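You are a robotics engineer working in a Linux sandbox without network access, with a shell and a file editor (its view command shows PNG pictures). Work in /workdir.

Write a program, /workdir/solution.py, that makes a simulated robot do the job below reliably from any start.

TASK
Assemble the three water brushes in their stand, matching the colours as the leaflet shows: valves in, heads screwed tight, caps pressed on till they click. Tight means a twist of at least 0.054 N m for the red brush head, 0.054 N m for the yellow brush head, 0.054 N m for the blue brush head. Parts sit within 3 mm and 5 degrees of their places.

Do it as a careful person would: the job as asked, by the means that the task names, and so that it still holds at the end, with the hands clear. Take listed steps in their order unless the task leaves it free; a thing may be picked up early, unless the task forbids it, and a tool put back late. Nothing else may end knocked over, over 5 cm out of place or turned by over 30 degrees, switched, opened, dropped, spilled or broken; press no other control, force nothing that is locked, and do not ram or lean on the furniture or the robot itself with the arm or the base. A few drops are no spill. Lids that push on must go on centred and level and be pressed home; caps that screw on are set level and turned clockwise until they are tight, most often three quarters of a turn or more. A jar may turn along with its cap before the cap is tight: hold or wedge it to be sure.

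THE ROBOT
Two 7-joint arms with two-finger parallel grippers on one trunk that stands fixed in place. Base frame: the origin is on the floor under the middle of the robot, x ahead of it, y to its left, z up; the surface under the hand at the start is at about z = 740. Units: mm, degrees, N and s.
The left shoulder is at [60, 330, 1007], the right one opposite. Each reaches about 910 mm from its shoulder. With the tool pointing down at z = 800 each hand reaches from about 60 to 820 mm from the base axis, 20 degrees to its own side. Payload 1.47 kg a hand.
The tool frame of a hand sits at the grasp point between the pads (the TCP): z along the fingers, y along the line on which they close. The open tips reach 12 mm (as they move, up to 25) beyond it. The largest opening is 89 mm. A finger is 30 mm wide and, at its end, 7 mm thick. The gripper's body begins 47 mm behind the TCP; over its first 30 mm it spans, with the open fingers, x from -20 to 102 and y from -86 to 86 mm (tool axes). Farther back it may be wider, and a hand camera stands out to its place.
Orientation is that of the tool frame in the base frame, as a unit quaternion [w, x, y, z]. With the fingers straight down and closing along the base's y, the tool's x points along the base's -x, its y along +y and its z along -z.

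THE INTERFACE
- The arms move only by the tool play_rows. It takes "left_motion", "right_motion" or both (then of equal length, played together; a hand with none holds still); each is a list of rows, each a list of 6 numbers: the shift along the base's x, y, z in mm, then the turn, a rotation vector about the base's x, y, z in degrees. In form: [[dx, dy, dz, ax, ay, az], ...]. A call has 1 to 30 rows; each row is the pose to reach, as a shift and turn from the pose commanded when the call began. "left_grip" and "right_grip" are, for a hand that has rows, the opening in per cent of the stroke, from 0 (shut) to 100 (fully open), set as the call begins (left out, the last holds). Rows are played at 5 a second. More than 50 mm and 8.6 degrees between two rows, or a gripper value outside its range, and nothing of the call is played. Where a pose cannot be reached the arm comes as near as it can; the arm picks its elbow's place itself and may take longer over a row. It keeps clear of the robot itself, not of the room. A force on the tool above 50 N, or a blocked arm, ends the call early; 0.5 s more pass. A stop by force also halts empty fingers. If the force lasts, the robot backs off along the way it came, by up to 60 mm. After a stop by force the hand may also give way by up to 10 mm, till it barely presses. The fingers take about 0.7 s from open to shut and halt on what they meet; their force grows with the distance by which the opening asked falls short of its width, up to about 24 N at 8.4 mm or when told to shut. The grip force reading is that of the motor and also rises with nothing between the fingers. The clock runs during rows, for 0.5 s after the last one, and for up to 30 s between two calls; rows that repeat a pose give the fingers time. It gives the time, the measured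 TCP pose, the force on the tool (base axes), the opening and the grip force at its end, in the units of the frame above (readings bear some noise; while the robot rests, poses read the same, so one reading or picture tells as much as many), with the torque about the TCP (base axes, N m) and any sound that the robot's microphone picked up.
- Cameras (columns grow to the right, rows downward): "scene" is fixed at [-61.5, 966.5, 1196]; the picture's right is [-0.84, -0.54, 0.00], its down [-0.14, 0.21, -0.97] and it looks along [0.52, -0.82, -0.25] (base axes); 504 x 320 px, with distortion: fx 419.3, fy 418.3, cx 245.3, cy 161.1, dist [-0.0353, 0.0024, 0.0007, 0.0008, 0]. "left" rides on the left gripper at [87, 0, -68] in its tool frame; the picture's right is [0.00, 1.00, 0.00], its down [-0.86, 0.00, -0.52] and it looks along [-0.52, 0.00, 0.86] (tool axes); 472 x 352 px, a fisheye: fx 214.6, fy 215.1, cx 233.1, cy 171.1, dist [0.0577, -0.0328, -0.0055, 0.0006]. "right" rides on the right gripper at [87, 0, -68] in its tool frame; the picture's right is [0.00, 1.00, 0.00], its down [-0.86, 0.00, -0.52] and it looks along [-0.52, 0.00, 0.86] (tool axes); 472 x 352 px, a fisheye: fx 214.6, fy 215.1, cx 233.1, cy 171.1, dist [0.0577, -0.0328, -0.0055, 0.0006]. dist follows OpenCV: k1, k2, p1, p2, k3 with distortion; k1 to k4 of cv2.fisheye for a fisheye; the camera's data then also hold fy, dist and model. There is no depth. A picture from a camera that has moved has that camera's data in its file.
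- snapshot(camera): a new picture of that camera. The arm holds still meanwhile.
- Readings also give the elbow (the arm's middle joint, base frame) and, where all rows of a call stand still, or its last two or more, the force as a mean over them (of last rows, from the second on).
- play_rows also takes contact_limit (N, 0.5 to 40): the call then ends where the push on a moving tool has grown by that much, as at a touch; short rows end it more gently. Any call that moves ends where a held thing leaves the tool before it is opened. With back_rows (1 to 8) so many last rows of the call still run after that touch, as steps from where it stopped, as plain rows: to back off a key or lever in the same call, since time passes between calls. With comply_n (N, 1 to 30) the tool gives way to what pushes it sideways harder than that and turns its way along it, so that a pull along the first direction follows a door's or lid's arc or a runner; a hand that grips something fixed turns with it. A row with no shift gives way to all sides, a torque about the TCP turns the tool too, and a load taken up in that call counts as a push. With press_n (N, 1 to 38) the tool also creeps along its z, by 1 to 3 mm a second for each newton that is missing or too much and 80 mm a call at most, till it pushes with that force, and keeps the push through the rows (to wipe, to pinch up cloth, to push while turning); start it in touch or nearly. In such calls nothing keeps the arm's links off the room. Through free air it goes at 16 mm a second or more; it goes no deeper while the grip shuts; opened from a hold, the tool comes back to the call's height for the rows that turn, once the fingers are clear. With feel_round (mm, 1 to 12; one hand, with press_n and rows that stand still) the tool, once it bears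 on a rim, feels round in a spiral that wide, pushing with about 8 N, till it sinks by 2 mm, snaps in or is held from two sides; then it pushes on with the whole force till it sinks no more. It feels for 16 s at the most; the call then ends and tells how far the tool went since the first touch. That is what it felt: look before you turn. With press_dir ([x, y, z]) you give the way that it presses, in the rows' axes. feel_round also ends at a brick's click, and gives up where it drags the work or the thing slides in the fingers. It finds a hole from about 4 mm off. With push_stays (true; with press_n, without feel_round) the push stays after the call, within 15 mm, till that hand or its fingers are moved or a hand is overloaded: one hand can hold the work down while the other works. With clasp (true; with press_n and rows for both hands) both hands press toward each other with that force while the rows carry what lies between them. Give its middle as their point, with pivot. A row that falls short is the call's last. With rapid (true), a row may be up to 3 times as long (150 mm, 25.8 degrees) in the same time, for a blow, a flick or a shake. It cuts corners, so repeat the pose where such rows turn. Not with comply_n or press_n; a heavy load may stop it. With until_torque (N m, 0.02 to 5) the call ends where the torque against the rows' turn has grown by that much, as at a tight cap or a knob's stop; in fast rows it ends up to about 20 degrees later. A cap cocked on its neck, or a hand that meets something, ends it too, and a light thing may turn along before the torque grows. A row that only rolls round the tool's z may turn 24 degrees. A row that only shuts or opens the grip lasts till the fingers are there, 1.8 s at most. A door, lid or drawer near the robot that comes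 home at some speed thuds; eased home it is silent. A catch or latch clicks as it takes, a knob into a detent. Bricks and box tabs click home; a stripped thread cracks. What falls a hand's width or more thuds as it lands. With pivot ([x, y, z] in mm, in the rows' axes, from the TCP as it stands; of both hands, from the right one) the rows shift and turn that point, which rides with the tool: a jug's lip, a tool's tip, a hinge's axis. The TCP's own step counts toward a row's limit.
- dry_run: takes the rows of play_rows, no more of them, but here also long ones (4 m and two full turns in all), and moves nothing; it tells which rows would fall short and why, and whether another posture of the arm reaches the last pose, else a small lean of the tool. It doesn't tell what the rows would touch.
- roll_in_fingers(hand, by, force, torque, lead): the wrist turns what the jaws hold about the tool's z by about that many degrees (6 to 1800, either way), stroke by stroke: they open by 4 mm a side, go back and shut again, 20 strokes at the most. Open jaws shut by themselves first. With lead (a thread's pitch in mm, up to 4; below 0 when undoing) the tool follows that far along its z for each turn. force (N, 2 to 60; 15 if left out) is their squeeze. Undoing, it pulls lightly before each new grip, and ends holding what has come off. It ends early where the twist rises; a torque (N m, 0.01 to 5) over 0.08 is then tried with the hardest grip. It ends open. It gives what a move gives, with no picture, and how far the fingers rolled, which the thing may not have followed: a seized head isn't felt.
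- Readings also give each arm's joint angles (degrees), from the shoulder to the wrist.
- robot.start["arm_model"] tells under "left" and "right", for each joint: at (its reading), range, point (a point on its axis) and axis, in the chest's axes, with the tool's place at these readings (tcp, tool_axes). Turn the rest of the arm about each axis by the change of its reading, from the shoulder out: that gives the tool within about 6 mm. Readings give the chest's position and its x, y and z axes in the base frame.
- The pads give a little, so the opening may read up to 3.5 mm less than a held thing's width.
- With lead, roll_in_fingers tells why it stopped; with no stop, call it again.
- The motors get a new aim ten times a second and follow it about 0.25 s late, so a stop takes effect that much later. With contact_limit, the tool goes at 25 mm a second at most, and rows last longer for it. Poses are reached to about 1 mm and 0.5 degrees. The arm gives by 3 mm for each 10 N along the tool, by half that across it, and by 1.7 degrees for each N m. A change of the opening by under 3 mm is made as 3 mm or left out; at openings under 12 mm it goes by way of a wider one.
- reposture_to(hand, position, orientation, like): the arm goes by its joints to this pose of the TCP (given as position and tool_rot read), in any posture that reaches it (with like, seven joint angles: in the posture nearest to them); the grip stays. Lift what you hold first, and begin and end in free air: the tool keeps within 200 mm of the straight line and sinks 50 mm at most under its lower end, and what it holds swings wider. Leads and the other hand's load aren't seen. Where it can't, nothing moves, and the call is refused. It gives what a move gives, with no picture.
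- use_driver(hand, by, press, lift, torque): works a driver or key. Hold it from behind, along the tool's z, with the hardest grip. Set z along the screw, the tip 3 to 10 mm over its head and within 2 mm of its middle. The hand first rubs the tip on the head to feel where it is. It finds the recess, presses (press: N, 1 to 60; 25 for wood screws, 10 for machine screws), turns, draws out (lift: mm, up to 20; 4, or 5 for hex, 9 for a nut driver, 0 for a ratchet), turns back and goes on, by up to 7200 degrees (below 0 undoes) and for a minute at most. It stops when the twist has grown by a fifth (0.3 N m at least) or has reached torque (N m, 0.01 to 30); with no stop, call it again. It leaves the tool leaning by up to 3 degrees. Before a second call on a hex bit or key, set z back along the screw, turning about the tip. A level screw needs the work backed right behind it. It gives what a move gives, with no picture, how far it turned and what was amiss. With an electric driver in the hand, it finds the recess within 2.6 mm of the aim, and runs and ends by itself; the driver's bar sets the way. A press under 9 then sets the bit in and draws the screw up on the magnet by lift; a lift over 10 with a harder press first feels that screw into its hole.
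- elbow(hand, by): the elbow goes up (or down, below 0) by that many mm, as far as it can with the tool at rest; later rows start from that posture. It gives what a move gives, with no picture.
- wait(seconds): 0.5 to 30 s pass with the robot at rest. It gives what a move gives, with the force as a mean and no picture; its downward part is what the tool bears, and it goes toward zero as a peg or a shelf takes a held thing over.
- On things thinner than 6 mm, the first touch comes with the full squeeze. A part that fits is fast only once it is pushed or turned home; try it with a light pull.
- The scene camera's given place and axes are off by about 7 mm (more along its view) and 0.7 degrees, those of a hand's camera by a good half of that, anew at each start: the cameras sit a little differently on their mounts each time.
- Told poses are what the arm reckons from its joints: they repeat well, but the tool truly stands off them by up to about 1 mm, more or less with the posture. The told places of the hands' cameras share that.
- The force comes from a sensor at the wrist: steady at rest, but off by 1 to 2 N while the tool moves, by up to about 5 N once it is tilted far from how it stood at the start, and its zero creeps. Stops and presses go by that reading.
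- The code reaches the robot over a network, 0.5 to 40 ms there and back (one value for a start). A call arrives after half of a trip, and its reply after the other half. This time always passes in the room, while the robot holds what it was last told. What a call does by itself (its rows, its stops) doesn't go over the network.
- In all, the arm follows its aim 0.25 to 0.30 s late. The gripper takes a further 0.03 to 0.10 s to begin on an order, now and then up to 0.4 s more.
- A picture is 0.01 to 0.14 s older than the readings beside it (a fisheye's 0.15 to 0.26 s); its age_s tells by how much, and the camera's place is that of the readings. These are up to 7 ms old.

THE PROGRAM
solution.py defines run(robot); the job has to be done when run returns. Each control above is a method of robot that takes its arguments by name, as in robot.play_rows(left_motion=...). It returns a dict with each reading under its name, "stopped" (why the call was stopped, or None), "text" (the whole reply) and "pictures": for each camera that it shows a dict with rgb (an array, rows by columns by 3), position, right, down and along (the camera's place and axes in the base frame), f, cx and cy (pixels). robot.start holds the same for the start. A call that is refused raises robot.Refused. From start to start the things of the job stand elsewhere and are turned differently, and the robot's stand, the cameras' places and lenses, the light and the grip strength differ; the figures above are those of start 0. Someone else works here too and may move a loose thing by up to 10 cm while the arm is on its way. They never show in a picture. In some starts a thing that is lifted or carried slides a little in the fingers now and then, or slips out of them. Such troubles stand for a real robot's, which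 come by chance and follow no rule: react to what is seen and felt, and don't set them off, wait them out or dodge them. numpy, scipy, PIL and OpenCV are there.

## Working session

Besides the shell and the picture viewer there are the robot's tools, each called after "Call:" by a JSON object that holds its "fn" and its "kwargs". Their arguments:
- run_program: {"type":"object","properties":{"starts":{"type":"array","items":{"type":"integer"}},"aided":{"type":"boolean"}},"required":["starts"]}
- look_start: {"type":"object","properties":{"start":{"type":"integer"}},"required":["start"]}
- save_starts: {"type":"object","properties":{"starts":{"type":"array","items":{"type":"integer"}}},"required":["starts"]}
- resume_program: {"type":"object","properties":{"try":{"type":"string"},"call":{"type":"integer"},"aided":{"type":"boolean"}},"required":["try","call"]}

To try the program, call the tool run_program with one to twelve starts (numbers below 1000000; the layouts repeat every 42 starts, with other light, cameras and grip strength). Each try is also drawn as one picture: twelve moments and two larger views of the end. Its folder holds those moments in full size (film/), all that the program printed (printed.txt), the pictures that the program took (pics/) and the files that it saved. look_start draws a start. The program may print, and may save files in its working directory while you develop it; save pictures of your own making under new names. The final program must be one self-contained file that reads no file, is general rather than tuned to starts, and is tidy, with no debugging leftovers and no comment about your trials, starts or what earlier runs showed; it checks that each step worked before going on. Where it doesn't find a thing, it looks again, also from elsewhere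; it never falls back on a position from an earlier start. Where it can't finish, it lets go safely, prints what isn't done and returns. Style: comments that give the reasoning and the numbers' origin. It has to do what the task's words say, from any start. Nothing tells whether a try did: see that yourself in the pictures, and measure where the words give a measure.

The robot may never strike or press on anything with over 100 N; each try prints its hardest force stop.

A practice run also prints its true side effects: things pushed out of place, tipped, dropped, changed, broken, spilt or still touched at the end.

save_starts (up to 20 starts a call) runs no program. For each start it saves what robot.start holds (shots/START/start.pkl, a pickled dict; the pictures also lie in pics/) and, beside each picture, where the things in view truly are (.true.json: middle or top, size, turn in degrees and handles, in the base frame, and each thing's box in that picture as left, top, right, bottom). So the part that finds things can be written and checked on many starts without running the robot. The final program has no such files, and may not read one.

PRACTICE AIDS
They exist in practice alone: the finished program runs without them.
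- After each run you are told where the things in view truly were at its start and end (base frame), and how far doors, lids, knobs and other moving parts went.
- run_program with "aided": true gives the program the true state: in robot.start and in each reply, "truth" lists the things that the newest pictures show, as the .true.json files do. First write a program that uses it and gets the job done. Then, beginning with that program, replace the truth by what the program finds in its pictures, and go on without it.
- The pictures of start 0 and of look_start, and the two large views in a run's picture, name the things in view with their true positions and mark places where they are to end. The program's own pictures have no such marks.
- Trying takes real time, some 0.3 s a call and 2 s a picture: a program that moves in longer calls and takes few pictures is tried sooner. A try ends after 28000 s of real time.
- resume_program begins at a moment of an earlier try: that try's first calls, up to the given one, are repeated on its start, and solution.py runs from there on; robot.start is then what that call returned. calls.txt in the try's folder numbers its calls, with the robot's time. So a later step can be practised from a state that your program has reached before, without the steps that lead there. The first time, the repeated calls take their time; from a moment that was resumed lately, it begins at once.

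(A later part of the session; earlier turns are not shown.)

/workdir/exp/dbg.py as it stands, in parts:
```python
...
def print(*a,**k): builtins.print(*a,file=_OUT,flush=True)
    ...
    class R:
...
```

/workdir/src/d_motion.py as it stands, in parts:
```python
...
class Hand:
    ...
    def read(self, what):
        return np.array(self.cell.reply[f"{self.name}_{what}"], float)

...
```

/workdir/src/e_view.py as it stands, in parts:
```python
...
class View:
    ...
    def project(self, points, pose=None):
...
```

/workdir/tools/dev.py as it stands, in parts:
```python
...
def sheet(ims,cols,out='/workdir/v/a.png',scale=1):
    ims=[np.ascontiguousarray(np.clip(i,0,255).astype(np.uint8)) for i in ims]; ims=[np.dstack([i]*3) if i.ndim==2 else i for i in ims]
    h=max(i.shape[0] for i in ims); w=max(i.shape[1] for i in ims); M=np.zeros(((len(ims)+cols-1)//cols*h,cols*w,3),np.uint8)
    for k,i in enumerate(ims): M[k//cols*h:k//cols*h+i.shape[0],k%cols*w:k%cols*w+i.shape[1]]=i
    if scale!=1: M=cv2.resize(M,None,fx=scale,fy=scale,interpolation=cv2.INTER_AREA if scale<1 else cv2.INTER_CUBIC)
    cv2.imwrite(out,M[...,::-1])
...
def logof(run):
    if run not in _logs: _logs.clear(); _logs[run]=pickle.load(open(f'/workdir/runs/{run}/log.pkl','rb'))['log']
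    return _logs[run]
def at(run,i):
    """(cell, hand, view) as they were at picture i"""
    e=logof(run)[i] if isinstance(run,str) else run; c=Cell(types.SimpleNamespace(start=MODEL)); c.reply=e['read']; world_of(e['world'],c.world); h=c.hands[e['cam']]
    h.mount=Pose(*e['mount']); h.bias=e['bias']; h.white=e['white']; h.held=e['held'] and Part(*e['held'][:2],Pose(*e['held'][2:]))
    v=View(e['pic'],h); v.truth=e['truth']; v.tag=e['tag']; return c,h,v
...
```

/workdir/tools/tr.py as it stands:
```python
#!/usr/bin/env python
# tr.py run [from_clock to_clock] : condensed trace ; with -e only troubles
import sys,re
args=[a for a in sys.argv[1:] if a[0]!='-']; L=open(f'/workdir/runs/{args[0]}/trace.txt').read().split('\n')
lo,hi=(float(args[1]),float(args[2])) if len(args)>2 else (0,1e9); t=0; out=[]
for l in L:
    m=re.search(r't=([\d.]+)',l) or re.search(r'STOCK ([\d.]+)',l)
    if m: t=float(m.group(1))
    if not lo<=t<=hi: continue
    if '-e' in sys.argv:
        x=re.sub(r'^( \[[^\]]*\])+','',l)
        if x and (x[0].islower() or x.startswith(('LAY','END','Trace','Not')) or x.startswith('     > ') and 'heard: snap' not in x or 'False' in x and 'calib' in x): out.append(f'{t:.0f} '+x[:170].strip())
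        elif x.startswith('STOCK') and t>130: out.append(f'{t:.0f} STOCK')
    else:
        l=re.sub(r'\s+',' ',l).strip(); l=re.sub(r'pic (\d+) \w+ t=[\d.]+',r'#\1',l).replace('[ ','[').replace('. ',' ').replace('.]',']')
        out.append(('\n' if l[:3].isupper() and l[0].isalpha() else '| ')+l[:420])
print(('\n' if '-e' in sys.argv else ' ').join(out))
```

```bash
cd /workdir && cat src/l_put.py src/m_fasten.py src/n_job.py exp/dbg.py
```

```text
# ---------------------------------------------------------------- putting a part in

class StandMoved(Trouble):
    """The stand isn't where it was thought to be."""


def brush_pieces(world, colour):
    """What shows of a brush as far as it is built, in its barrel's axes."""
    kinds, base = world.built[colour], world.seat("barrel", colour).inverse()
    pieces = Part("barrel", colour, None).pieces()["head" in kinds:]   # a head covers the neck
    if kinds[-1] == "barrel":
        return pieces + [(ring(BORE_RADIUS, LENGTH["barrel"]), "dark")]
    lift = REST["head"] if kinds[-1] == "head" and ("head", colour) not in world.fast else 0
    for kind, shown in {"valve": [("valve", slice(1, 3))], "head": [("head", slice(3))], "cap": [("head", slice(1)), ("cap", slice(1))]}[kinds[-1]]:
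        part = Part(kind, colour, base @ world.seat(kind, colour) + Z * lift)
        pieces += [(part.pose(vertices), material) for vertices, material in part.pieces()[shown]]
    return pieces


def sight_brush(world, colour, views):
    """The pose of a barrel in its socket, where it can lean by 2 degrees. The stand may have crept a little; if
    neither it nor the brush shows where it should, it was moved."""
    stand, stand_support = fit(stand_marks(world), world.stand, views, [3, 3, 0, 0, 0, 2], reach=8, solids=world.brush_solids())
    if stand_support > 0.6:
        world.stand = stand
    barrel = world.seat("barrel", colour)
    if world.built[colour]:
        leaning = [barrel.nudged([0, 0, 0, x, y, 0]) for x, y in grid((0, -1.5, 1.5), (0, -1.5, 1.5))]
        seen, support = best_fit(brush_pieces(world, colour), leaning, views, [0.7, 0.7, 0.5, 1.5, 1.5, 1], SOCKET_DEPTH / 2 * Z,
                                 4.0, world.fixtures() + world.brush_solids(but=colour))
        if support > 0.4:
            return seen
    if stand_support > 0.6:
        return barrel
    raise StandMoved("the stand isn't where it was")


def sight_held(held, view):
    """The part as it sits in the fingers now. It can slide between the pads and swing about their line, no more."""
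    pivot = held.pose.local(tip_depth(view.opening) * Z)[2] * Z
    pose, support = fit(held.pieces(), view.tool @ held.pose, [view], [0.1, 1, 1, 2, 0.1, 0], pivot, 4.0)
    return held.at(view.tool.inverse() @ pose)


def feel_in(hand, home, kind):
    """Lowers the part by feel. Where it stands on a rim, it is lifted and tried again a little to the side.
    Tells if it went in."""
    depth = ENTRY[kind] - REST[kind]
    height = depth + 3
    for radius, yaw in [(0, 0)] + [(1.4, yaw) for yaw in (0, 180, 90, 270)] + [(2.4, yaw) for yaw in (45, 225, 135, 315)]:
        place = home + radius * (home.R @ hand.held.pose.R @ heading(90 + yaw))
        hand.glide(place + Z * height, contact_limit=4)
        if not hand.glide(place - 5 * Z, step=1.4, contact_limit=3):
            return False
        if 1.5 < hand.pose.p[2] - home.p[2] < depth - 4 and holding(hand):   # it is past the rim, and only rubs
            hand.glide(place - 2 * Z, step=1.4, contact_limit=6)
        short = hand.pose.p[2] - home.p[2]
        if short < 0.55 * depth or not holding(hand):   # one that slid out of the fingers here may well have dropped in
            return True
        height = short + 4
        hand.glide(hand.aim + 4 * Z)
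    return False


def put(hand, colour):
    """Carries the held part to its place in that colour's socket, sets it in and lets go."""
    world, kind = hand.cell.world, hand.held.kind
    found = plan_put(hand, hand.held, colour)
    if found is None:
        raise Trouble(f"the {hand.name} hand can't put the {hand.held} in as it holds it")
    joints, yaw, aside = found
    back, risen, over, home = approach(hand.held, world.seat(kind, colour).nudged([0, 0, 0, 0, 0, yaw]), aside)
    hand.go(joints, back)
    views = []
    while len(views) < 2:
        if views and (hand.glide(risen, contact_limit=5) or hand.glide(over, contact_limit=5)):
            check_hold(hand)
            hand.glide(risen + 20 * Z)
            raise StandMoved(f"the {hand.held} met something on its way over the stand")
        views.append(hand.picture())
        check_hold(hand)
        barrel = sight_brush(world, colour, views)
        seat = world.seat(kind, colour).nudged([0, 0, 0, 0, 0, yaw])
        seat.p[:2] = barrel(Z * (seat.p[2] + ENTRY[kind] / 2 - barrel.p[2]))[:2]
        back, risen, over, home = approach(hand.held, seat, aside)
    if not feel_in(hand, home, kind):
        hand.glide(over + 10 * Z)
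        raise Trouble(f"the {hand.held} doesn't go in")
    hand.grip(WIDTH[kind] + 12)
    hand.held = None
    world.built[colour].append(kind)
    hand.glide(hand.aim + (-25 * home.axis * [1, 1, 0] + 12 * Z), step=10.0)
    hand.glide(over + (-45 * home.axis + 25 * Z))


# ---------------------------------------------------------------- making a part fast

SWEEP = 110.0   # a stroke of screwing runs this far to either side of a middle pose
TWIST = 0.13    # N m: tight is 0.054; the reading has 0.01 of noise, and the thread's own drag is as much


def upright_over(hand, colour, low, opening, sweep=0.0):
    """Brings a hand, the given one if it can, upright over a brush and takes a look at that. Returns the hand, and
    the pose that has its tips at the height low, where it has room to roll by the sweep both ways."""
    world = hand.cell.world
    solids, balls = world.solids(skip_brush=colour), np.vstack([finger_balls(opening), palm_balls(opening)])
    at = np.array([*world.socket(colour).p[:2], low + tip_depth(opening)])
    for hand in (hand, hand.other):
        hand.other.park()
        options = []
        for yaw in range(-120, 121, 15):
            pose = Pose(at, frame(-Z, heading(heading_of(at - hand.arm.points[0]) + yaw)))
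            room = min(clearance(placed(balls, pose.nudged([0, 0, 0, 0, 0, by])), solids) for by in np.arange(-sweep, sweep + 1, 10))
            if room >= 2:
                options.append((abs(yaw) - 5 * min(room, 15) + hand.cell.whim(60), pose))
        for _, pose in sorted(options, key=lambda option: option[0]):
            high = Pose([*at[:2], STAND_TOP + 200], pose.R)
            found = postures_along(hand, [high, pose], opening, solids)
            if found and abs(found[1][6]) + sweep < 140:
                hand.grip(opening)
                hand.go(found[1], high)
                sight_brush(world, colour, [hand.picture()])
                return hand, Pose([*world.socket(colour).p[:2], at[2]], pose.R)
    raise Trouble(f"no hand can get over the {colour} brush")


def press(hand, kind, colour):
    """Feels with the shut fingertips that a part is there at its height, and pushes it home: a cap till it clicks."""
    cell, world = hand.cell, hand.cell.world
    hand, home = upright_over(hand, colour, world.seat(kind, colour).p[2] + LENGTH[kind], 0)
    try:
        if not (hand.glide(home + 12 * Z, contact_limit=3) or hand.glide(home - 5 * Z, step=1.4, contact_limit=2)):
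            world.built[colour].pop()
            raise Gone(f"there is no {kind} in the {colour} brush")
        for force in (14, 22, 30) if kind == "cap" else (6,):
            hand.glide(home - 15 * Z, step=1.0, contact_limit=force)
            if cell.clicks:
                break
        if hand.pose.p[2] > home.p[2] + 3 or kind == "cap" and not cell.clicks:
            raise Trouble(f"the {kind} of the {colour} brush doesn't go home")
    finally:
        hand.glide(home + 60 * Z)


def screw(hand, colour):
    """Turns a head down in strokes, some three turns in all, till the twist stays high with the wrist at rest."""
    world, opening = hand.cell.world, WIDTH["head"] + 12
    hand, middle = upright_over(hand, colour, world.seat("head", colour).p[2] + 10, opening, SWEEP)
    try:
        if hand.glide(middle, contact_limit=3):
            raise Trouble(f"the fingers don't get round the {colour} head")
        for _ in range(10):
            hand.spin(middle, -SWEEP)
            hand.grip(0)
            if hand.opening < WIDTH["head"] - 3.5:
                world.built[colour].pop()
                raise Gone(f"there is no head on the {colour} brush")
            at_rest = hand.read("torque")[2]
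            # The thread's start jolts the wrist too. Only on its seat does the twist keep growing, by 0.012 N m a degree.
            if hand.spin(middle, SWEEP - 10, 12.0, until_torque=0.04):
                stop = -turn_between(middle.R, hand.pose.R)[2]
                for more in range(3, 31, 3):
                    hand.spin(middle, stop + more)
                    if hand.read("torque")[2] - at_rest >= TWIST:
                        return
            hand.grip(opening)
        raise Trouble(f"the {colour} head doesn't get tight")
    finally:
        hand.grip(opening)
        hand.glide(hand.aim + 90 * Z)


# ---------------------------------------------------------------- the job

PATIENCE = 10   # setbacks in a row before a kind of part is given up


def take(cell, part, colours, least):
    """Picks a part up with a grasp of at least that merit which suits one of the colours' places (None: any grasp).
    Returns (hand, colour), or None if there is no such grasp."""
    for hand, colour in itertools.product(cell.nearest_first(part.middle), colours):
        if any(grasp.merit >= least for grasp in grasps(cell.world, part, colour is not None)):
            hand.other.park()
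            plan = plan_pick(hand, part, colour)
            if plan and plan[0].merit >= least:
                pick(hand, part, *plan)
                return hand, colour
    return None


def fetch(cell, part, colours):
    """Takes a part so that it can be put in, and returns (hand, colour). Where it lies too awkwardly for that, it is
    laid somewhere better first; where the fingers have no room at all, its neighbours are."""
    world = cell.world
    for moved in range(3):
        examine(cell.nearest_first(part.middle)[0], part)
        taken = take(cell, part, colours, 0.5) or not moved and take(cell, part, [None], 0.7) \
            or take(cell, part, colours, -1) or take(cell, part, [None], -1)
        if taken and taken[1]:
            return taken
        if taken:
            lay_down(taken[0])
            part = world.loose[-1]
            continue
        for other in sorted(world.loose, key=lambda other: np.linalg.norm(other.middle - part.middle)):
            if other is not part and near(other.solids(), part.middle, 30 + LENGTH[part.kind] / 2) and grasps(world, other, False):
                examine(cell.nearest_first(other.middle)[0], other)
                taken = take(cell, other, [None], -1)
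                if taken:
                    lay_down(taken[0])
                    break
        else:
            break
    raise Trouble(f"the fingers find no hold on the {part}")


def bring(cell, kind, colours):
    """Puts the handiest part of a kind into one of the colours' brushes. Returns (hand, colour)."""
    world = cell.world
    parts = [part for part in world.loose if part.kind == kind and part.colour in (None, *colours)]
    if not parts:
        raise Gone(f"no {kind} is in sight")
    part = max(parts, key=lambda part: max([grasp.merit for grasp in grasps(world, part)] + [-1]) + cell.whim(3))
    hand, colour = fetch(cell, part, [part.colour] if part.colour else colours)
    for last in (False, False, True):
        try:
            put(hand, colour)
            return hand, colour
        except Trouble as trouble:
            if last or not holding(hand):
                raise
            print(trouble)
            cell.setbacks += 1
            if isinstance(trouble, StandMoved):
                seek_stand(hand)


def recover(cell, trouble):
    """Frees the hands, and looks the table over if anything isn't where it was thought to be."""
    lost = isinstance(trouble, (Gone, StandMoved))
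    for hand in cell.hands.values():
        if holding(hand):
            lay_down(hand)
        elif hand.held:
            hand.held, lost = None, True
    if lost or cell.setbacks % 3 == 0:
        take_stock(cell)


def fit_all(cell, kind):
    """One step of the leaflet: that kind of part for every brush that is ready for it."""
    world, trouble = cell.world, None
    cell.setbacks = 0
    while cell.setbacks < PATIENCE:
        ready = [colour for colour in COLOURS if sum((other, colour) in world.fast for other in KINDS) == KINDS.index(kind)]
        if not ready:
            return
        try:
            if trouble:
                recover(cell, trouble)
            colour = next((colour for colour in ready if kind in world.built[colour]), None)
            if colour:
                hand = cell.nearest_first(world.socket(colour).p)[0]
            else:
                cell.clicks = 0
                hand, colour = bring(cell, kind, ready)
            if kind == "head":
                screw(hand, colour)
            else:
                press(hand, kind, colour)
            world.fast.add((kind, colour))
            cell.setbacks, trouble = 0, None
        except (Trouble, cell.robot.Refused) as error:
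            print(error)
            cell.setbacks, trouble = cell.setbacks + 1, error


def withdraw(cell):
    for hand in cell.hands.values():
        try:
            if holding(hand):
                lay_down(hand)
            hand.park()
        except Trouble as trouble:
            print(trouble)


def run(robot):
    cell = Cell(robot)
    try:
        explore(cell)
        for kind in KINDS:
            fit_all(cell, kind)
    except Trouble as trouble:
        print(trouble)
    withdraw(cell)
    undone = [f"{colour} {kind}" for kind in KINDS for colour in COLOURS if (kind, colour) not in cell.world.fast]
    print("Not done: " + ", ".join(undone) if undone else "All three brushes are assembled.")


# ---- dev hooks
import pickle, time, os, traceback
np.set_printoptions(precision=2,suppress=True,linewidth=200)
import builtins
_OUT=open('trace.txt','w')
def print(*a,**k): builtins.print(*a,file=_OUT,flush=True)
LOG=[]; TAG=['survey']; T={}; LAST=[None]; CELL=[None]
START=int(os.getcwd().split('start')[-1]) if 'start' in os.getcwd() else -1
def dump_world(w):
    P=lambda p:None if p is None else (p.p,p.R)
    return dict(stand=P(w.stand),slots=dict(w.slots),leaflet=P(w.leaflet),boards=[(b.pose.p,b.pose.R,b.railed) for b in w.boards],loose=[(p.kind,p.colour,p.pose.p,p.pose.R) for p in w.loose],clutter=[(s.pose.p,s.half) for s in w.clutter],built={k:list(v) for k,v in w.built.items()},fast=set(w.fast))
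_V=View.__init__
def _init(s,pic,hand):
    import sys
    _V(s,pic,hand); h=hand.held; f=sys._getframe(1); names=[]
    while f: names.append(f.f_code.co_name); f=f.f_back
    tag='calib' if 'circle_stand' in names else 'survey' if 'survey' in names else [n for n in names if n not in('picture','look','wrapped','<listcomp>')][0]
    LOG.append(dict(tag=tag,cam=hand.name,pic=pic,read={k:v for k,v in hand.cell.reply.items() if k not in('pictures','truth','text')},truth=LAST[0],
        held=h and (h.kind,h.colour,h.pose.p,h.pose.R),mount=(hand.mount.p,hand.mount.R),bias=hand.bias,white=hand.white,world=dump_world(hand.cell.world)))
    print(f'  pic {len(LOG)-1} {tag} t={hand.cell.reply["clock"]}')
View.__init__=_init
_C=Cell.__init__
def _cinit(s,robot):
    class R:
        def __getattr__(s,k):
            f=getattr(robot,k)
            if not callable(f) or k=='Refused': return f
            def g(**a):
                r=f(**a)
                x=' | '.join(l for l in r.get('text','').split('\n') if l and not l.startswith(('left_','right_','chest','clock','stops so')) and 'joints allow' not in l)
                if x and k!='snapshot' and 'truth' not in x and 'changed by as much' not in x and 'torque grew' not in x or 'heard' in x: print('     >',k,r.get('clock'),x.replace('the force on the tool changed by as much as was asked; the commanded pose now lies on the row\'s line, as far along as the tool got','touch')[:300])
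                return r
            return g
        def snapshot(s,**k):
            r=robot.snapshot(**k); LAST[0]=r.get('truth')
            for t in r.get('truth',[]):
                if 'centre' in t: T[t['name'],tuple(t['centre'])]=t
            return r
    _C(s,R()); CELL[0]=s
Cell.__init__=_cinit
def truth(*keys):
    r=CELL[0].robot.snapshot(camera='scene')
    for t in r.get('truth',[]):
        if all(k in t['name'] for k in keys): print('    truth',{k:v for k,v in t.items() if k not in('box','size')})
def describe(g):
    t=g.held.pose.inverse(); tip=t([0,0,tip_depth(WIDTH[g.held.kind])]); a=g.held.pose.axis
    return f"pitch {angle(a,-Z):.0f} side {np.sign(a[0]+1e-6):.0f} tip {tip[1:]} open {g.opening} merit {g.merit:.2f} tilt {angle(g.tool.axis,-Z):.0f}"
def save(): pickle.dump(dict(log=LOG,truth=list(T.values())),open('log.pkl','wb'))


def _wrap(name,after=None,before=None):
    f=globals()[name]
    def wrapped(*a,**k):
        if before: before(*a,**k)
        r=f(*a,**k)
        if after: after(r,*a,**k)
        return r
    globals()[name]=wrapped
def _caller(n=3):
    import sys
    f=sys._getframe(n); return f.f_code.co_name
def _clock(): return CELL[0].reply['clock']
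def _near_truth(p):
    ts=[t for t in (LAST[0] or []) if 'centre' in t and p.kind in t['name'] and (p.colour or '') in t['name']]
    if not ts: return ''
    L={'red':58,'yellow':60,'blue':63}[p.colour] if p.kind=='head' else LENGTH[p.kind]; m=p.pose(L/2*Z)
    t=min(ts,key=lambda t:np.linalg.norm(m-t['centre'])); return f"err {(m-t['centre']).round(1)} tilt {angle(p.pose.axis,Z):.0f}/{t['tilt']}"
_fit=fit
def fit(*a,**k):
    r=_fit(*a,**k); c=_caller(2)
    if c in('sight_brush','pick'): print(f'     {c} fit {r[1]:.2f}',r[0].p.round(1))
    return r
_wrap('best_fit',lambda r,*a,**k:_caller()=='sight_brush' and print(f'     brush {r[1]:.2f}',r[0](102*Z).round(1)))
def _sh(r,held,view):
    s=_fit(r.pieces(),view.tool@r.pose,[view],np.zeros(6),reach=1.5)[1]
    print(f'     held {s:.2f}',held.pose.local(r.middle).round(1)-MIDDLE[r.kind]*Z,f'{angle(held.pose.axis,r.pose.axis):.1f}',_near_truth(r.at(view.tool@r.pose)))
_wrap('sight_held',_sh)
_wrap('examine',lambda r,h,p:print('   examined',p,p.middle.round(1),p.pose.axis,_near_truth(p)),lambda h,p:print(f'EXAMINE {p} {h.name} t={_clock()}',p.middle.round()))
_wrap('pick',lambda r,h,*a:print('   picked w',h.opening),lambda h,p,g,j:print(f'PICK {p} {h.name} t={_clock()}',describe(g)))
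_wrap('put',None,lambda h,c:print(f'PUT {h.held} {c} t={_clock()}'))
_wrap('feel_in',lambda r,h,home,k:print('   in',r),lambda h,home,k:print('   home',home.p.round(1)))
_wrap('lay_down',None,lambda h:print(f'LAY {h.held} t={_clock()}'))
_wrap('press',None,lambda h,k,c:print(f'PRESS {k} {c} t={_clock()}'))
_wrap('screw',None,lambda h,c:print(f'SCREW {c} t={_clock()}'))
_wrap('upright_over',lambda r,h,c,*a:print('   over',r[0].name,r[1].p.round(1),[(t['name'].split()[-1],t['centre'],t['tilt']) for t in LAST[0] or [] if 'centre' in t and np.linalg.norm(np.array(t['centre'][:2])-r[1].p[:2])<20 and t['centre'][2]>790]))
_wrap('take_stock',lambda r,c,*a:print('STOCK',_clock(),'stand',c.world.stand.p.round(),'boards',len(c.world.boards),'clutter',len(c.world.clutter),[f'{p} {p.middle.round()}' for p in c.world.loose]))
_wrap('calibrate',lambda r,h,*a:print('   calib',h.name,r,h.mount.p,h.bias))
_G=Hand.glide
def _glide(s,pose,*a,**k):
    r=_G(s,pose,*a,**k)
    if r: print(f'     touch {_caller(2)} lim {k.get("contact_limit")} at',s.pose.p.round(1),'short',(s.pose.p-pose.p).round(1),'F',s.read('wrist_force'),'w',s.opening)
    return r
Hand.glide=_glide
_S=Hand.spin
def _spin(s,m,to,*a,**k):
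    r=_S(s,m,to,*a,**k)
    if to!=-SWEEP: _OUT.write(f' [{to:.0f}{"!" if r else ""} {s.read("torque")[2]:.2f}]')
    return r
Hand.spin=_spin
_run=run
def run(robot):
    t0=time.time(); c0=time.process_time()
    try: _run(robot)
    except Exception: print(traceback.format_exc()); builtins.print(traceback.format_exc()[-200:])
    finally:
        save(); w=CELL[0].world; print('END',_clock(),'real',round(time.time()-t0),'cpu',round(time.process_time()-c0))
        builtins.print(len(w.fast),'fast; clock',_clock(),'real',round(time.time()-t0),'cpu',round(time.process_time()-c0))
```

```bash
cd /workdir && ls runs | tail -8; ls runs/020_start3 | head; python tools/tr.py 020_start3 -e | head -40; cat tools/dev.py
```

```text
019_start2
019_start3
020_start0
020_start1
020_start2
020_start3
020_start4
020_start5
calls.txt
film
film.png
log.pkl
pics
printed.txt
solution.py
trace.txt
410 there is no valve in the yellow brush
441 STOCK
462 the valve doesn't look like one from near
526 STOCK
567 > play_rows 583.3 right hand out of reach, approached as far as the arm can: row 2 (row 2: the arm would meet the robot's body; short by 5.0 mm and 2.0 degrees)
584 > play_rows 585.4 right hand out of reach, approached as far as the arm can: row 1 (row 1: the arm would meet the robot's body; short by 5.0 mm and 2.0 degrees)
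627 the valve doesn't look like one from near
652 STOCK
670 the valve isn't where it was
732 STOCK
760 the valve doesn't look like one from near
821 STOCK
848 the valve doesn't look like one from near
909 STOCK
954 LAY valve t=954.1
981 the valve doesn't look like one from near
1042 STOCK
1440 > reposture_to 1444.7 stopped (right hand): the force on the tool passed its limit at 56 N (the readings are from after the stop); the commanded pose is now the meas
1440 the right hand was held up on its way
1833 END 1843.3 real 2814 cpu 293
# offline harness: loads src/*.py and rebuilds Views from logged pictures
import glob,pickle,sys,time,types
for f in sorted(glob.glob('/workdir/src/*.py')): exec(compile(open(f).read(),f,'exec'))
np.set_printoptions(precision=2,suppress=True,linewidth=200)
MODEL=pickle.load(open('/workdir/shots/0/start.pkl','rb'))
def load(run):
    d=pickle.load(open(f'/workdir/runs/{run}/log.pkl','rb')); log=d['log'] if isinstance(d,dict) else d
    cell=Cell(types.SimpleNamespace(start=MODEL)); views=[]
    for e in log:
        cell.reply=e['read']; v=View(e['pic'],cell.hands[e['cam']]); v.tag=e['tag']; v.cam=e['cam']; v.read=e['read']; views.append(v)
    for h in cell.hands.values():
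        vs=[v for v in views if v.hand is h and v.tag=='survey'] or [v for v in views if v.hand is h]
        if vs:
            px=np.concatenate([v.rgb[20:200:4,100:380:4].reshape(-1,3) for v in vs]).astype(float); px=px[(px.max(1)<250)&(px.max(1)>70)]
            h.white=3*np.median(px/px.sum(1,keepdims=True),0)
    return cell,views,(d.get('truth') if isinstance(d,dict) else None)
def sheet(ims,cols,out='/workdir/v/a.png',scale=1):
    ims=[np.ascontiguousarray(np.clip(i,0,255).astype(np.uint8)) for i in ims]; ims=[np.dstack([i]*3) if i.ndim==2 else i for i in ims]
    h=max(i.shape[0] for i in ims); w=max(i.shape[1] for i in ims); M=np.zeros(((len(ims)+cols-1)//cols*h,cols*w,3),np.uint8)
    for k,i in enumerate(ims): M[k//cols*h:k//cols*h+i.shape[0],k%cols*w:k%cols*w+i.shape[1]]=i
    if scale!=1: M=cv2.resize(M,None,fx=scale,fy=scale,interpolation=cv2.INTER_AREA if scale<1 else cv2.INTER_CUBIC)
    cv2.imwrite(out,M[...,::-1])
def false(v):
    m=lambda n:v.map(n)[...,None]
    a=m('red')*[255,0,0]+m('yellow')*[255,255,0]+m('blue')*[0,80,255]+m('wood')*[70,40,0]+m('dark')*[255,255,255]
    return np.clip(a,0,255)*(0.5+0.5*m('free'))+(1-m('free'))*[0,60,0]
def overlay(v,things,centre,size,px=300,edge=True):
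    ray=unit(centre-v.pose.p); R=frame(ray,v.pose.R[:,0]); g=(np.arange(px)+.5)/px*size-size/2
    P=centre+g[None,:,None]*R[:,0]+g[:,None,None]*R[:,1]; uv=v.project(P).astype(np.float32)
    im=cv2.remap(v.map('rgb'),uv,None,cv2.INTER_CUBIC); im=np.ascontiguousarray(np.clip(im*min(2,200/np.percentile(im,98)),0,255).astype(np.uint8))
    for t in things:
        pieces,pose=(t.pieces(),t.pose) if hasattr(t,'pose') else t
        pts=pose(outline(pieces,pose,v)[0]); d=(pts-v.pose.p)@R; q=d[:,:2]/d[:,2:]*np.linalg.norm(centre-v.pose.p); q=(q/size+.5)*px-.5
        for a in q: cv2.circle(im,tuple((a*16).round().astype(int).tolist()),12,(0,255,0),-1,cv2.LINE_AA,4)
    return im
def label(im,t):
    im=np.ascontiguousarray(np.clip(im,0,255).astype(np.uint8)); cv2.putText(im,t,(3,12),0,0.42,(255,0,255),1); return im
def tfind(T,name): return [t for t in T if name in t['name'] and 'centre' in t]
def prepare(run,boards=True):
    c,V,T=load(run); w=c.world; sv=[v for v in V if v.tag=='survey']
    for h in c.hands.values():
        own=[v for v in sv if v.hand is h][:3]; h.white=table_colour(own); assert find_stand(w,own)
        h.ok=calibrate(h,own,[v for v in V if v.hand is h and v.tag=='calib'][:4])
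    if boards: w.boards=find_boards(sv); w.leaflet=find_leaflet(sv)
    return c,V,T
def ortho(v,pose,w,h,res,step=10):
    gx,gy=np.arange(-w/2,w/2,res)+res/2,np.arange(-h/2,h/2,res)+res/2
    P=pose(np.dstack([*np.meshgrid(gx,-gy),np.zeros((len(gy),len(gx)))])); im=cv2.remap(v.map('rgb'),v.project(P).astype(np.float32),None,cv2.INTER_CUBIC)
    im=np.ascontiguousarray(np.clip(im*min(2.5,215/np.percentile(im,97)),0,255).astype(np.uint8))
    if step:
        for x in np.arange(-(w//2//step)*step,w/2,step):
            for y in np.arange(-(h//2//step)*step,h/2,step): cv2.circle(im,(int((x+w/2)/res),int((y+h/2)/res)),2 if x%50==0 and y%50==0 else 1,(0,255,0) if x and y else (255,0,255),-1)
    return im
ALL=[(k,c) for k in('barrel','head','cap') for c in COLOURS]+[('valve',None)]*3
def compare(p,T):
    ts=[t for t in T if 'centre' in t and p.kind in t['name'] and (p.colour or '') in t['name']]
    if not ts: return 'no truth'
    L={'red':58,'yellow':60,'blue':63}[p.colour] if p.kind=='head' else LENGTH[p.kind]; m=p.pose(L/2*Z)
    t=min(ts,key=lambda t:np.linalg.norm(m-t['centre'])); tilt=angle(p.pose.axis,Z); dy=(heading_of(p.pose.axis)-t['yaw']-90+90)%180-90
    return f"err {m-t['centre']} tilt {tilt:.0f}/{t['tilt']} dyaw {dy if 10<t['tilt']<170 else 0:.1f}"
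def world_of(d,w=None):
    w=w or World(); P=lambda p:None if p is None else Pose(*p)
    w.stand=P(d['stand']); w.slots=d['slots']; w.leaflet=P(d['leaflet']); w.boards=[Board(Pose(p,R),r) for p,R,r in d['boards']]
    w.loose=[Part(k,cc,Pose(p,R)) for k,cc,p,R in d['loose']]; w.clutter=[Solid(Pose(p,np.eye(3)),h) for p,h in d['clutter']]
    if 'built' in d: w.built={k:list(v) for k,v in d['built'].items()}; w.fast=set(d['fast']) if 'fast' in d else {('head',c) for c in d['tight']}
    return w
_logs={}
def logof(run):
    if run not in _logs: _logs.clear(); _logs[run]=pickle.load(open(f'/workdir/runs/{run}/log.pkl','rb'))['log']
    return _logs[run]
def at(run,i):
    """(cell, hand, view) as they were at picture i"""
    e=logof(run)[i] if isinstance(run,str) else run; c=Cell(types.SimpleNamespace(start=MODEL)); c.reply=e['read']; world_of(e['world'],c.world); h=c.hands[e['cam']]
    h.mount=Pose(*e['mount']); h.bias=e['bias']; h.white=e['white']; h.held=e['held'] and Part(*e['held'][:2],Pose(*e['held'][2:]))
    v=View(e['pic'],h); v.truth=e['truth']; v.tag=e['tag']; return c,h,v
def setq(c,h,q):
    t=h.arm.chain(q)[0]; r=dict(c.reply); n=h.name
    r[n+'_joint angles']=list(q); r[n+'_position']=list(t.p); x,y,z,w=Rotation.from_matrix(t.R).as_quat(); r[n+'_tool_rot']=[w,x,y,z]; c.reply=r
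def describe(g):
    t=g.held.pose.inverse(); tip=t([0,0,tip_depth(WIDTH[g.held.kind])]); a=g.held.pose.axis
    return f"pitch {angle(a,-Z):.0f} side {np.sign(a[0]+1e-6):.0f} tip {tip[1:]} open {g.opening} merit {g.merit:.2f} tilt {angle(g.tool.axis,-Z):.0f}"
def snap(run,i):
    """cell as it was at the i-th trouble"""
    e=pickle.load(open(f'/workdir/runs/{run}/log.pkl','rb'))['snaps'][i]; c=Cell(types.SimpleNamespace(start=MODEL)); c.reply=e['read']; world_of(e['world'],c.world)
    for n,h in c.hands.items():
        d=e[n]; h.bias=d['bias']; h.mount=Pose(*d['mount']); h.held=d['held'] and Part(*d['held'][:2],Pose(*d['held'][2:]))
    print(e['what'],e['read']['clock']); return c
```

```bash
cd /workdir && grep -n "1444\.\|143[0-9]\.\|144[0-9]\." runs/020_start3/calls.txt | head -20 | cut -c1-400; grep -n -B12 -A6 "passed its limit" runs/020_start3/trace.txt | cut -c1-420
```

```text
918:918 1430.4 s play_rows
919:919 1431.4 s play_rows
920:920 1432.3 s play_rows
921:921 1433.2 s play_rows
922:922 1434.2 s play_rows
923:923 1435.1 s play_rows
924:924 1436.0 s play_rows
925:925 1437.0 s play_rows
926:926 1437.9 s play_rows
927:927 1438.8 s play_rows
928:928 1439.9 s play_rows
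929:929 1441.3 s play_rows
930:930 1444.7 s reposture_to
931:931 1445.6 s play_rows
364-     held 0.48 [-0.   -0.    0.05] 0.1 err [-0.  -0.1  0.2] tilt 0/0
365-     sight_brush fit 1.00 [528.3   0.9 776. ]
366-     brush 0.69 [527.9   1.3 850. ]
367-   home [506.7   4.3 862.9]
368-     touch feel_in lim 3 at [507.1   4.4 862.7] short [0.4 0.1 4.8] F [-0.8 -0.6  1.3] w 19.5
369-   in True
370-SCREW yellow t=1319.7
371-  pic 163 upright_over t=1328.1
372-     sight_brush fit 1.00 [528.7   1.3 776. ]
373-     brush 0.62 [528.4   0.8 850. ]
374-   over right [528.7   1.3 872.6] [('valve', [528.0, 1.0, 851.0], 0), ('barrel', [528.0, 0.0, 799.0], 0), ('head', [528.0, 0.0, 874.0], 0)]
375- [100 0.02] [100! 0.01] [84 0.01] [87 0.02] [90 0.02] [93 0.03] [96 0.03] [99 0.02] [102 0.03] [105 0.02] [108 0.02] [111 0.03] [100! 0.01] [-17 0.01] [-14 0.02] [-11 0.03] [-8 0.03] [-5 0.02] [-2 0.03] [1 0.03] [4 0.03] [7 0.04] [10 0.02] [100 0.03] [100! 0.01] [0 0.02] [3 0.02] [6 0.03] [9 0.03] [12 0.03] [15 0.02] [18 0.03] [21 0.03] [24 0.03] [27 0.02] [100! 0.01] [-88 0.02] [-85 0.02] [-82 0.03] [-79 0.03] [
376:     > reposture_to 1444.7 stopped (right hand): the force on the tool passed its limit at 56 N (the readings are from after the stop); the commanded pose is now the measured one
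377-the right hand was held up on its way
378-EXAMINE blue head right t=1444.7 [ 443. -315.  750.]
379-  pic 164 examine t=1460.9
380-  pic 165 examine t=1466.5
381-   examined blue head [ 443.2 -315.8  750.2] [ 0.54 -0.84 -0.  ] err [ 1.  -0.2  0.2] tilt 90/90
382-PICK blue head right t=1466.5 pitch 80 side 1 tip [-4.5 12. ] open 29.0 merit 1.22 tilt 10
```

```bash
cd /workdir && cat tools/t.sh; grep -n "valve" runs/020_start5/trace.txt | cut -c1-220 | head -40; echo; grep -A8 "PICK valve" runs/020_start1/trace.txt | cut -c1-200 | head -60
```

```text
#!/bin/sh
# t.sh run from to : short trace
/workdir/tools/tr.py "$@" | sed -E 's/sight_brush fit ([0-9.]+) \[[^]]*\]/st \1/g; s/ w [0-9.]+//g; s/touch (feel_in|press) //g; s/\| stopped in[^|]*//; s/pick fit ([0-9.]+) \[[^]]*\]/pf \1/' | cut -c1-${W:-620}
17:STOCK 66.8 stand [646.  89. 776.] boards 2 clutter 19 ['blue barrel [664. 274. 768.]', 'blue cap [ 696. -171.  759.]', 'valve [845. 204. 744.]', 'blue head [ 583. -129.  758.]', 'red head [ 723. -105.  759.]', 'red ca
105:EXAMINE valve left t=317.1 [665. 178. 762.]
108:   examined valve [665.5 178.1 761.7] [0. 0. 1.] err [ 0.5  0.1 -0.3] tilt 0/0
109:PICK valve left t=329.1 pitch 0 side 1 tip [ 0. 11.] open 20.4 merit 1.13 tilt 0
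113:PUT valve red t=347.5
125:PRESS valve red t=364.2
129:   over left [703.1  88.9 886.3] [('barrel', [702.0, 90.0, 799.0], 0), ('valve', [703.0, 90.0, 851.0], 0)]
132:EXAMINE valve left t=377.3 [633. 372. 762.]
135:   examined valve [633.  371.9 762.3] [-0. -0.  1.] err [ 1.  -0.1  0.3] tilt 0/0
136:PICK valve left t=385.5 pitch 0 side 1 tip [ 6. 11.] open 20.4 merit 1.08 tilt 0
140:PUT valve yellow t=404.5
152:PRESS valve yellow t=422.1
156:   over left [646.8  88.2 886.3] [('barrel', [647.0, 89.0, 799.0], 0), ('valve', [647.0, 89.0, 851.0], 0)]
159:EXAMINE valve left t=435.1 [845. 204. 744.]
162:   examined valve [844.1 204.4 746.8] [-0.54 -0.84  0.  ] err [0.1 0.1 0.8] tilt 90/90
163:PICK valve left t=444.4 pitch 90 side 1 tip [0.75 7.  ] open 15.4 merit 0.51 tilt 22
166:the valve isn't between the fingers
173:STOCK 484.4 stand [647.  89. 776.] boards 2 clutter 19 ['blue cap [ 697. -171.  758.]', 'blue head [ 583. -128.  759.]', 'red head [ 724. -105.  759.]', 'red cap [687. -70. 757.]', 'yellow head [654. -65. 750.]', 'va
174:EXAMINE valve left t=484.4 [853. 198. 747.]
177:the valve doesn't look like one from near
192:STOCK 575.8 stand [647.  88. 776.] boards 2 clutter 17 ['blue cap [ 696. -171.  759.]', 'yellow head [653. -65. 751.]', 'red head [ 723. -105.  759.]', 'red cap [686. -70. 757.]', 'blue head [ 584. -129.  759.]', 'ye
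193:EXAMINE valve right t=575.8 [638. -73. 748.]
196:the valve doesn't look like one from near
211:STOCK 662.4 stand [646.  89. 776.] boards 2 clutter 17 ['blue cap [ 696. -171.  759.]', 'yellow head [653. -65. 751.]', 'red cap [686. -71. 757.]', 'red head [ 723. -105.  759.]', 'blue head [ 584. -129.  759.]', 'ye
212:EXAMINE valve right t=662.4 [673. -74. 751.]
215:the valve isn't where it was
230:STOCK 750.9 stand [647.  88. 776.] boards 2 clutter 17 ['blue cap [ 696. -171.  758.]', 'yellow head [654. -65. 751.]', 'red cap [687. -70. 757.]', 'red head [ 723. -105.  759.]', 'blue head [ 584. -129.  759.]', 'ye
231:EXAMINE valve left t=750.9 [853. 198. 746.]
234:   examined valve [853.1 198.8 746.4] [-0.55 -0.84  0.  ] err [0.2 0.5 0.4] tilt 90/90
235:the fingers find no hold on the valve
236:EXAMINE valve left t=779.6 [853. 199. 746.]
239:   examined valve [854.7 200.2 743.9] [-0.56 -0.83  0.  ] err [ 1.8  1.9 -2.1] tilt 90/90
240:the fingers find no hold on the valve
255:STOCK 855.4 stand [646.  89. 776.] boards 2 clutter 18 ['blue cap [ 696. -171.  759.]', 'yellow head [653. -65. 750.]', 'red head [ 723. -105.  759.]', 'red cap [687. -70. 756.]', 'blue head [ 584. -129.  759.]', 'ye
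256:EXAMINE valve right t=855.4 [ 530. -450.  752.]
259:the valve isn't where it was
274:STOCK 945.4 stand [647.  88. 776.] boards 2 clutter 17 ['blue cap [ 696. -171.  759.]', 'red head [ 723. -105.  759.]', 'red cap [687. -70. 757.]', 'yellow head [653. -65. 751.]', 'blue head [ 584. -129.  759.]', 'ye
275:EXAMINE valve left t=945.4 [854. 198. 746.]
278:   examined valve [849.6 202.2 746.4] [-0.87 -0.49  0.  ] err [-2.6  3.1  0.4] tilt 90/90
279:the fingers find no hold on the valve

PICK valve left t=286.0 pitch 0 side 1 tip [ 0. 11.] open 20.4 merit 1.13 tilt 0
  pic 34 pick t=294.4
     pick fit 0.79 [666.5 180.8 749.3]
   picked w 11.6
PUT valve red t=303.6
  pic 35 put t=306.6
     held 0.94 [-0.  -0.4 -0.2] 0.3 err [-0.5 -0.2  0. ] tilt 0/0
     sight_brush fit 0.99 [534.9  82.2 776. ]
     brush 0.75 [479.6  74.9 850. ]
--
PICK valve left t=343.8 pitch 0 side 1 tip [-3. 11.] open 20.4 merit 1.10 tilt 0
  pic 40 pick t=351.4
     pick fit 0.92 [728.3 184.8 749.2]
   picked w 11.6
PUT valve yellow t=360.7
  pic 41 put t=364.4
     held 0.97 [-0.   0.1  0.1] 0.1 err [-0.4 -0.6  1.1] tilt 0/0
     sight_brush fit 1.00 [534.9  82.6 776. ]
     brush 0.83 [534.7  83.1 850. ]
--
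PICK valve left t=593.9 pitch 80 side 1 tip [-6. 26.] open 20.4 merit 0.93 tilt 37
  pic 78 pick t=602.7
     pick fit 0.46 [685.7 383.3 745.3]
   picked w 12.5
PUT valve blue t=611.6
  pic 79 put t=618.2
     held 0.44 [ 0.  -0.8  0.5] 0.6 err [-2.9  1.4 -0.9] tilt 1/45
     sight_brush fit 0.93 [534.2  81.8 776. ]
     brush 0.77 [590.7  90.3 850. ]
--
PICK valve right t=732.2 pitch 90 side 1 tip [ 0.75 14.  ] open 15.4 merit 0.54 tilt 22
  pic 98 pick t=742.3
     pick fit 0.84 [ 652.7 -115.5  755.4]
the valve isn't between the fingers
  pic 99 survey t=756.0
  pic 100 survey t=758.9
  pic 101 survey t=762.8
  pic 102 survey t=769.1
  pic 103 survey t=772.9
--
PICK valve right t=834.7 pitch 70 side 1 tip [6. 3.] open 20.4 merit 0.40 tilt 23
  pic 115 pick t=846.1
     pick fit 0.74 [ 655.2 -115.8  755. ]
   picked w 10.9
LAY valve t=854.0
     touch lay_down lim 2 at [ 421.3 -160.1  775.4] short [-0.1 -0.1  6.6] F [-0.7 -0.3  0.7] w 10.9
EXAMINE valve right t=865.4 [ 420. -160.  746.]
  pic 116 examine t=871.1
  pic 117 examine t=876.4
--
PICK valve right t=876.4 pitch 90 side 1 tip [-3.75 26.  ] open 20.4 merit 0.99 tilt 0
  pic 118 pick t=883.7
     pick fit 0.99 [ 432.3 -158.4  746.6]
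   picked w 11.6
PUT valve blue t=891.6
  pic 119 put t=905.3
     held 0.56 [-0.   1.6 -1.2] 1.3 err [ 0.3 -0.8  2. ] tilt 1/1
     sight_brush fit 1.00 [535.7  82.4 776. ]
     brush 0.89 [591.6  90.8 850. ]
```

```bash
cd /workdir && grep -h "^PICK" runs/020_start*/trace.txt | cut -c1-130 | sort | awk '{print}' | grep valve; grep -A7 "PICK valve" runs/020_start5/trace.txt | cut -c1-200 | tail -12
```

```text
PICK valve left t=1065.7 pitch 90 side 1 tip [-3. 26.] open 20.4 merit 0.97 tilt 0
PICK valve left t=286.0 pitch 0 side 1 tip [ 0. 11.] open 20.4 merit 1.13 tilt 0
PICK valve left t=298.0 pitch 0 side 1 tip [ 0. 11.] open 20.4 merit 1.13 tilt 0
PICK valve left t=309.1 pitch 0 side 1 tip [ 3. 11.] open 20.4 merit 1.10 tilt 0
PICK valve left t=329.1 pitch 0 side 1 tip [ 0. 11.] open 20.4 merit 1.13 tilt 0
PICK valve left t=343.8 pitch 0 side 1 tip [-3. 11.] open 20.4 merit 1.10 tilt 0
PICK valve left t=353.5 pitch 0 side 1 tip [ 3. 11.] open 20.4 merit 1.10 tilt 0
PICK valve left t=368.0 pitch 70 side 1 tip [-7.5 26. ] open 20.4 merit 1.01 tilt 18
PICK valve left t=385.5 pitch 0 side 1 tip [ 6. 11.] open 20.4 merit 1.08 tilt 0
PICK valve left t=412.5 pitch 0 side 1 tip [-9. 11.] open 20.4 merit 1.02 tilt 44
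PICK valve left t=428.1 pitch 0 side 1 tip [ 0. 11.] open 20.4 merit 1.13 tilt 0
PICK valve left t=438.2 pitch 90 side 1 tip [-3. 26.] open 20.4 merit 0.98 tilt 0
PICK valve left t=444.4 pitch 90 side 1 tip [0.75 7.  ] open 15.4 merit 0.51 tilt 22
PICK valve left t=487.2 pitch 0 side 1 tip [ 6. 11.] open 20.4 merit 1.08 tilt 0
PICK valve left t=508.2 pitch 120 side 1 tip [ 4.5 24. ] open 20.4 merit 0.75 tilt 30
PICK valve left t=544.3 pitch 0 side 1 tip [-9. 11.] open 20.4 merit 1.06 tilt 0
PICK valve left t=552.0 pitch 90 side 1 tip [-3. 26.] open 20.4 merit 0.98 tilt 0
PICK valve left t=593.9 pitch 80 side 1 tip [-6. 26.] open 20.4 merit 0.93 tilt 37
PICK valve left t=651.4 pitch 0 side 1 tip [ 0. 11.] open 20.4 merit 1.05 tilt 0
PICK valve left t=668.7 pitch 0 side 1 tip [ 3. 11.] open 20.4 merit 1.10 tilt 0
PICK valve left t=937.9 pitch 70 side 1 tip [2.25 5.  ] open 20.4 merit 1.21 tilt 20
PICK valve left t=994.8 pitch 90 side 1 tip [-2.25 29.  ] open 15.4 merit 0.16 tilt 32
PICK valve right t=553.4 pitch 90 side 1 tip [-3. 26.] open 20.4 merit 0.93 tilt 0
PICK valve right t=732.2 pitch 90 side 1 tip [ 0.75 14.  ] open 15.4 merit 0.54 tilt 22
PICK valve right t=834.7 pitch 70 side 1 tip [6. 3.] open 20.4 merit 0.40 tilt 23
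PICK valve right t=876.4 pitch 90 side 1 tip [-3.75 26.  ] open 20.4 merit 0.99 tilt 0
  pic 51 survey t=467.3
  pic 52 survey t=470.8
  pic 53 survey t=477.9
--
PICK valve left t=994.8 pitch 90 side 1 tip [-2.25 29.  ] open 15.4 merit 0.16 tilt 32
  pic 142 pick t=1002.3
     pick fit 0.29 [842.  189.4 751.2]
the valve has moved
  pic 143 survey t=1009.0
  pic 144 survey t=1012.1
  pic 145 survey t=1015.2
  pic 146 survey t=1020.6
```

```bash
cd /workdir && cat > exp/t1.py <<'E'
exec(open('tools/dev.py').read())
L=logof('020_start5')
for i,e in enumerate(L):
    if e['tag'] in('examine','pick') and 430<e['read']['clock']<460: print(i,e['tag'],e['read']['clock'])
ims=[]
idx=[i for i,e in enumerate(L) if e['tag'] in('examine','pick') and 430<e['read']['clock']<500]
for i in idx[:4]:
    c,h,v=at('020_start5',i); w=c.world
    print(w.leaflet.p,w.leaflet.R[:,0])
    im=np.ascontiguousarray(v.rgb.copy())
    for p in v.project(w.leaflet(np.array([[-210,y,0] for y in range(0,297,10)]+[[x,0,0] for x in range(-210,210,10)]))): cv2.circle(im,tuple(p.round().astype(int).tolist()),1,(0,255,0),-1)
    ims.append(im)
print([t for t in L[0]['truth'] if 'leaflet' in t['name']])
sheet(ims,2,scale=1.5)
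E
python exp/t1.py
```

```text
47 examine 439.9
48 examine 444.4
49 pick 451.0
[834.11 -22.92 743.47] [-0.02 -1.    0.  ]
[834.11 -22.92 743.47] [-0.02 -1.    0.  ]
[834.11 -22.92 743.47] [-0.02 -1.    0.  ]
[]
```

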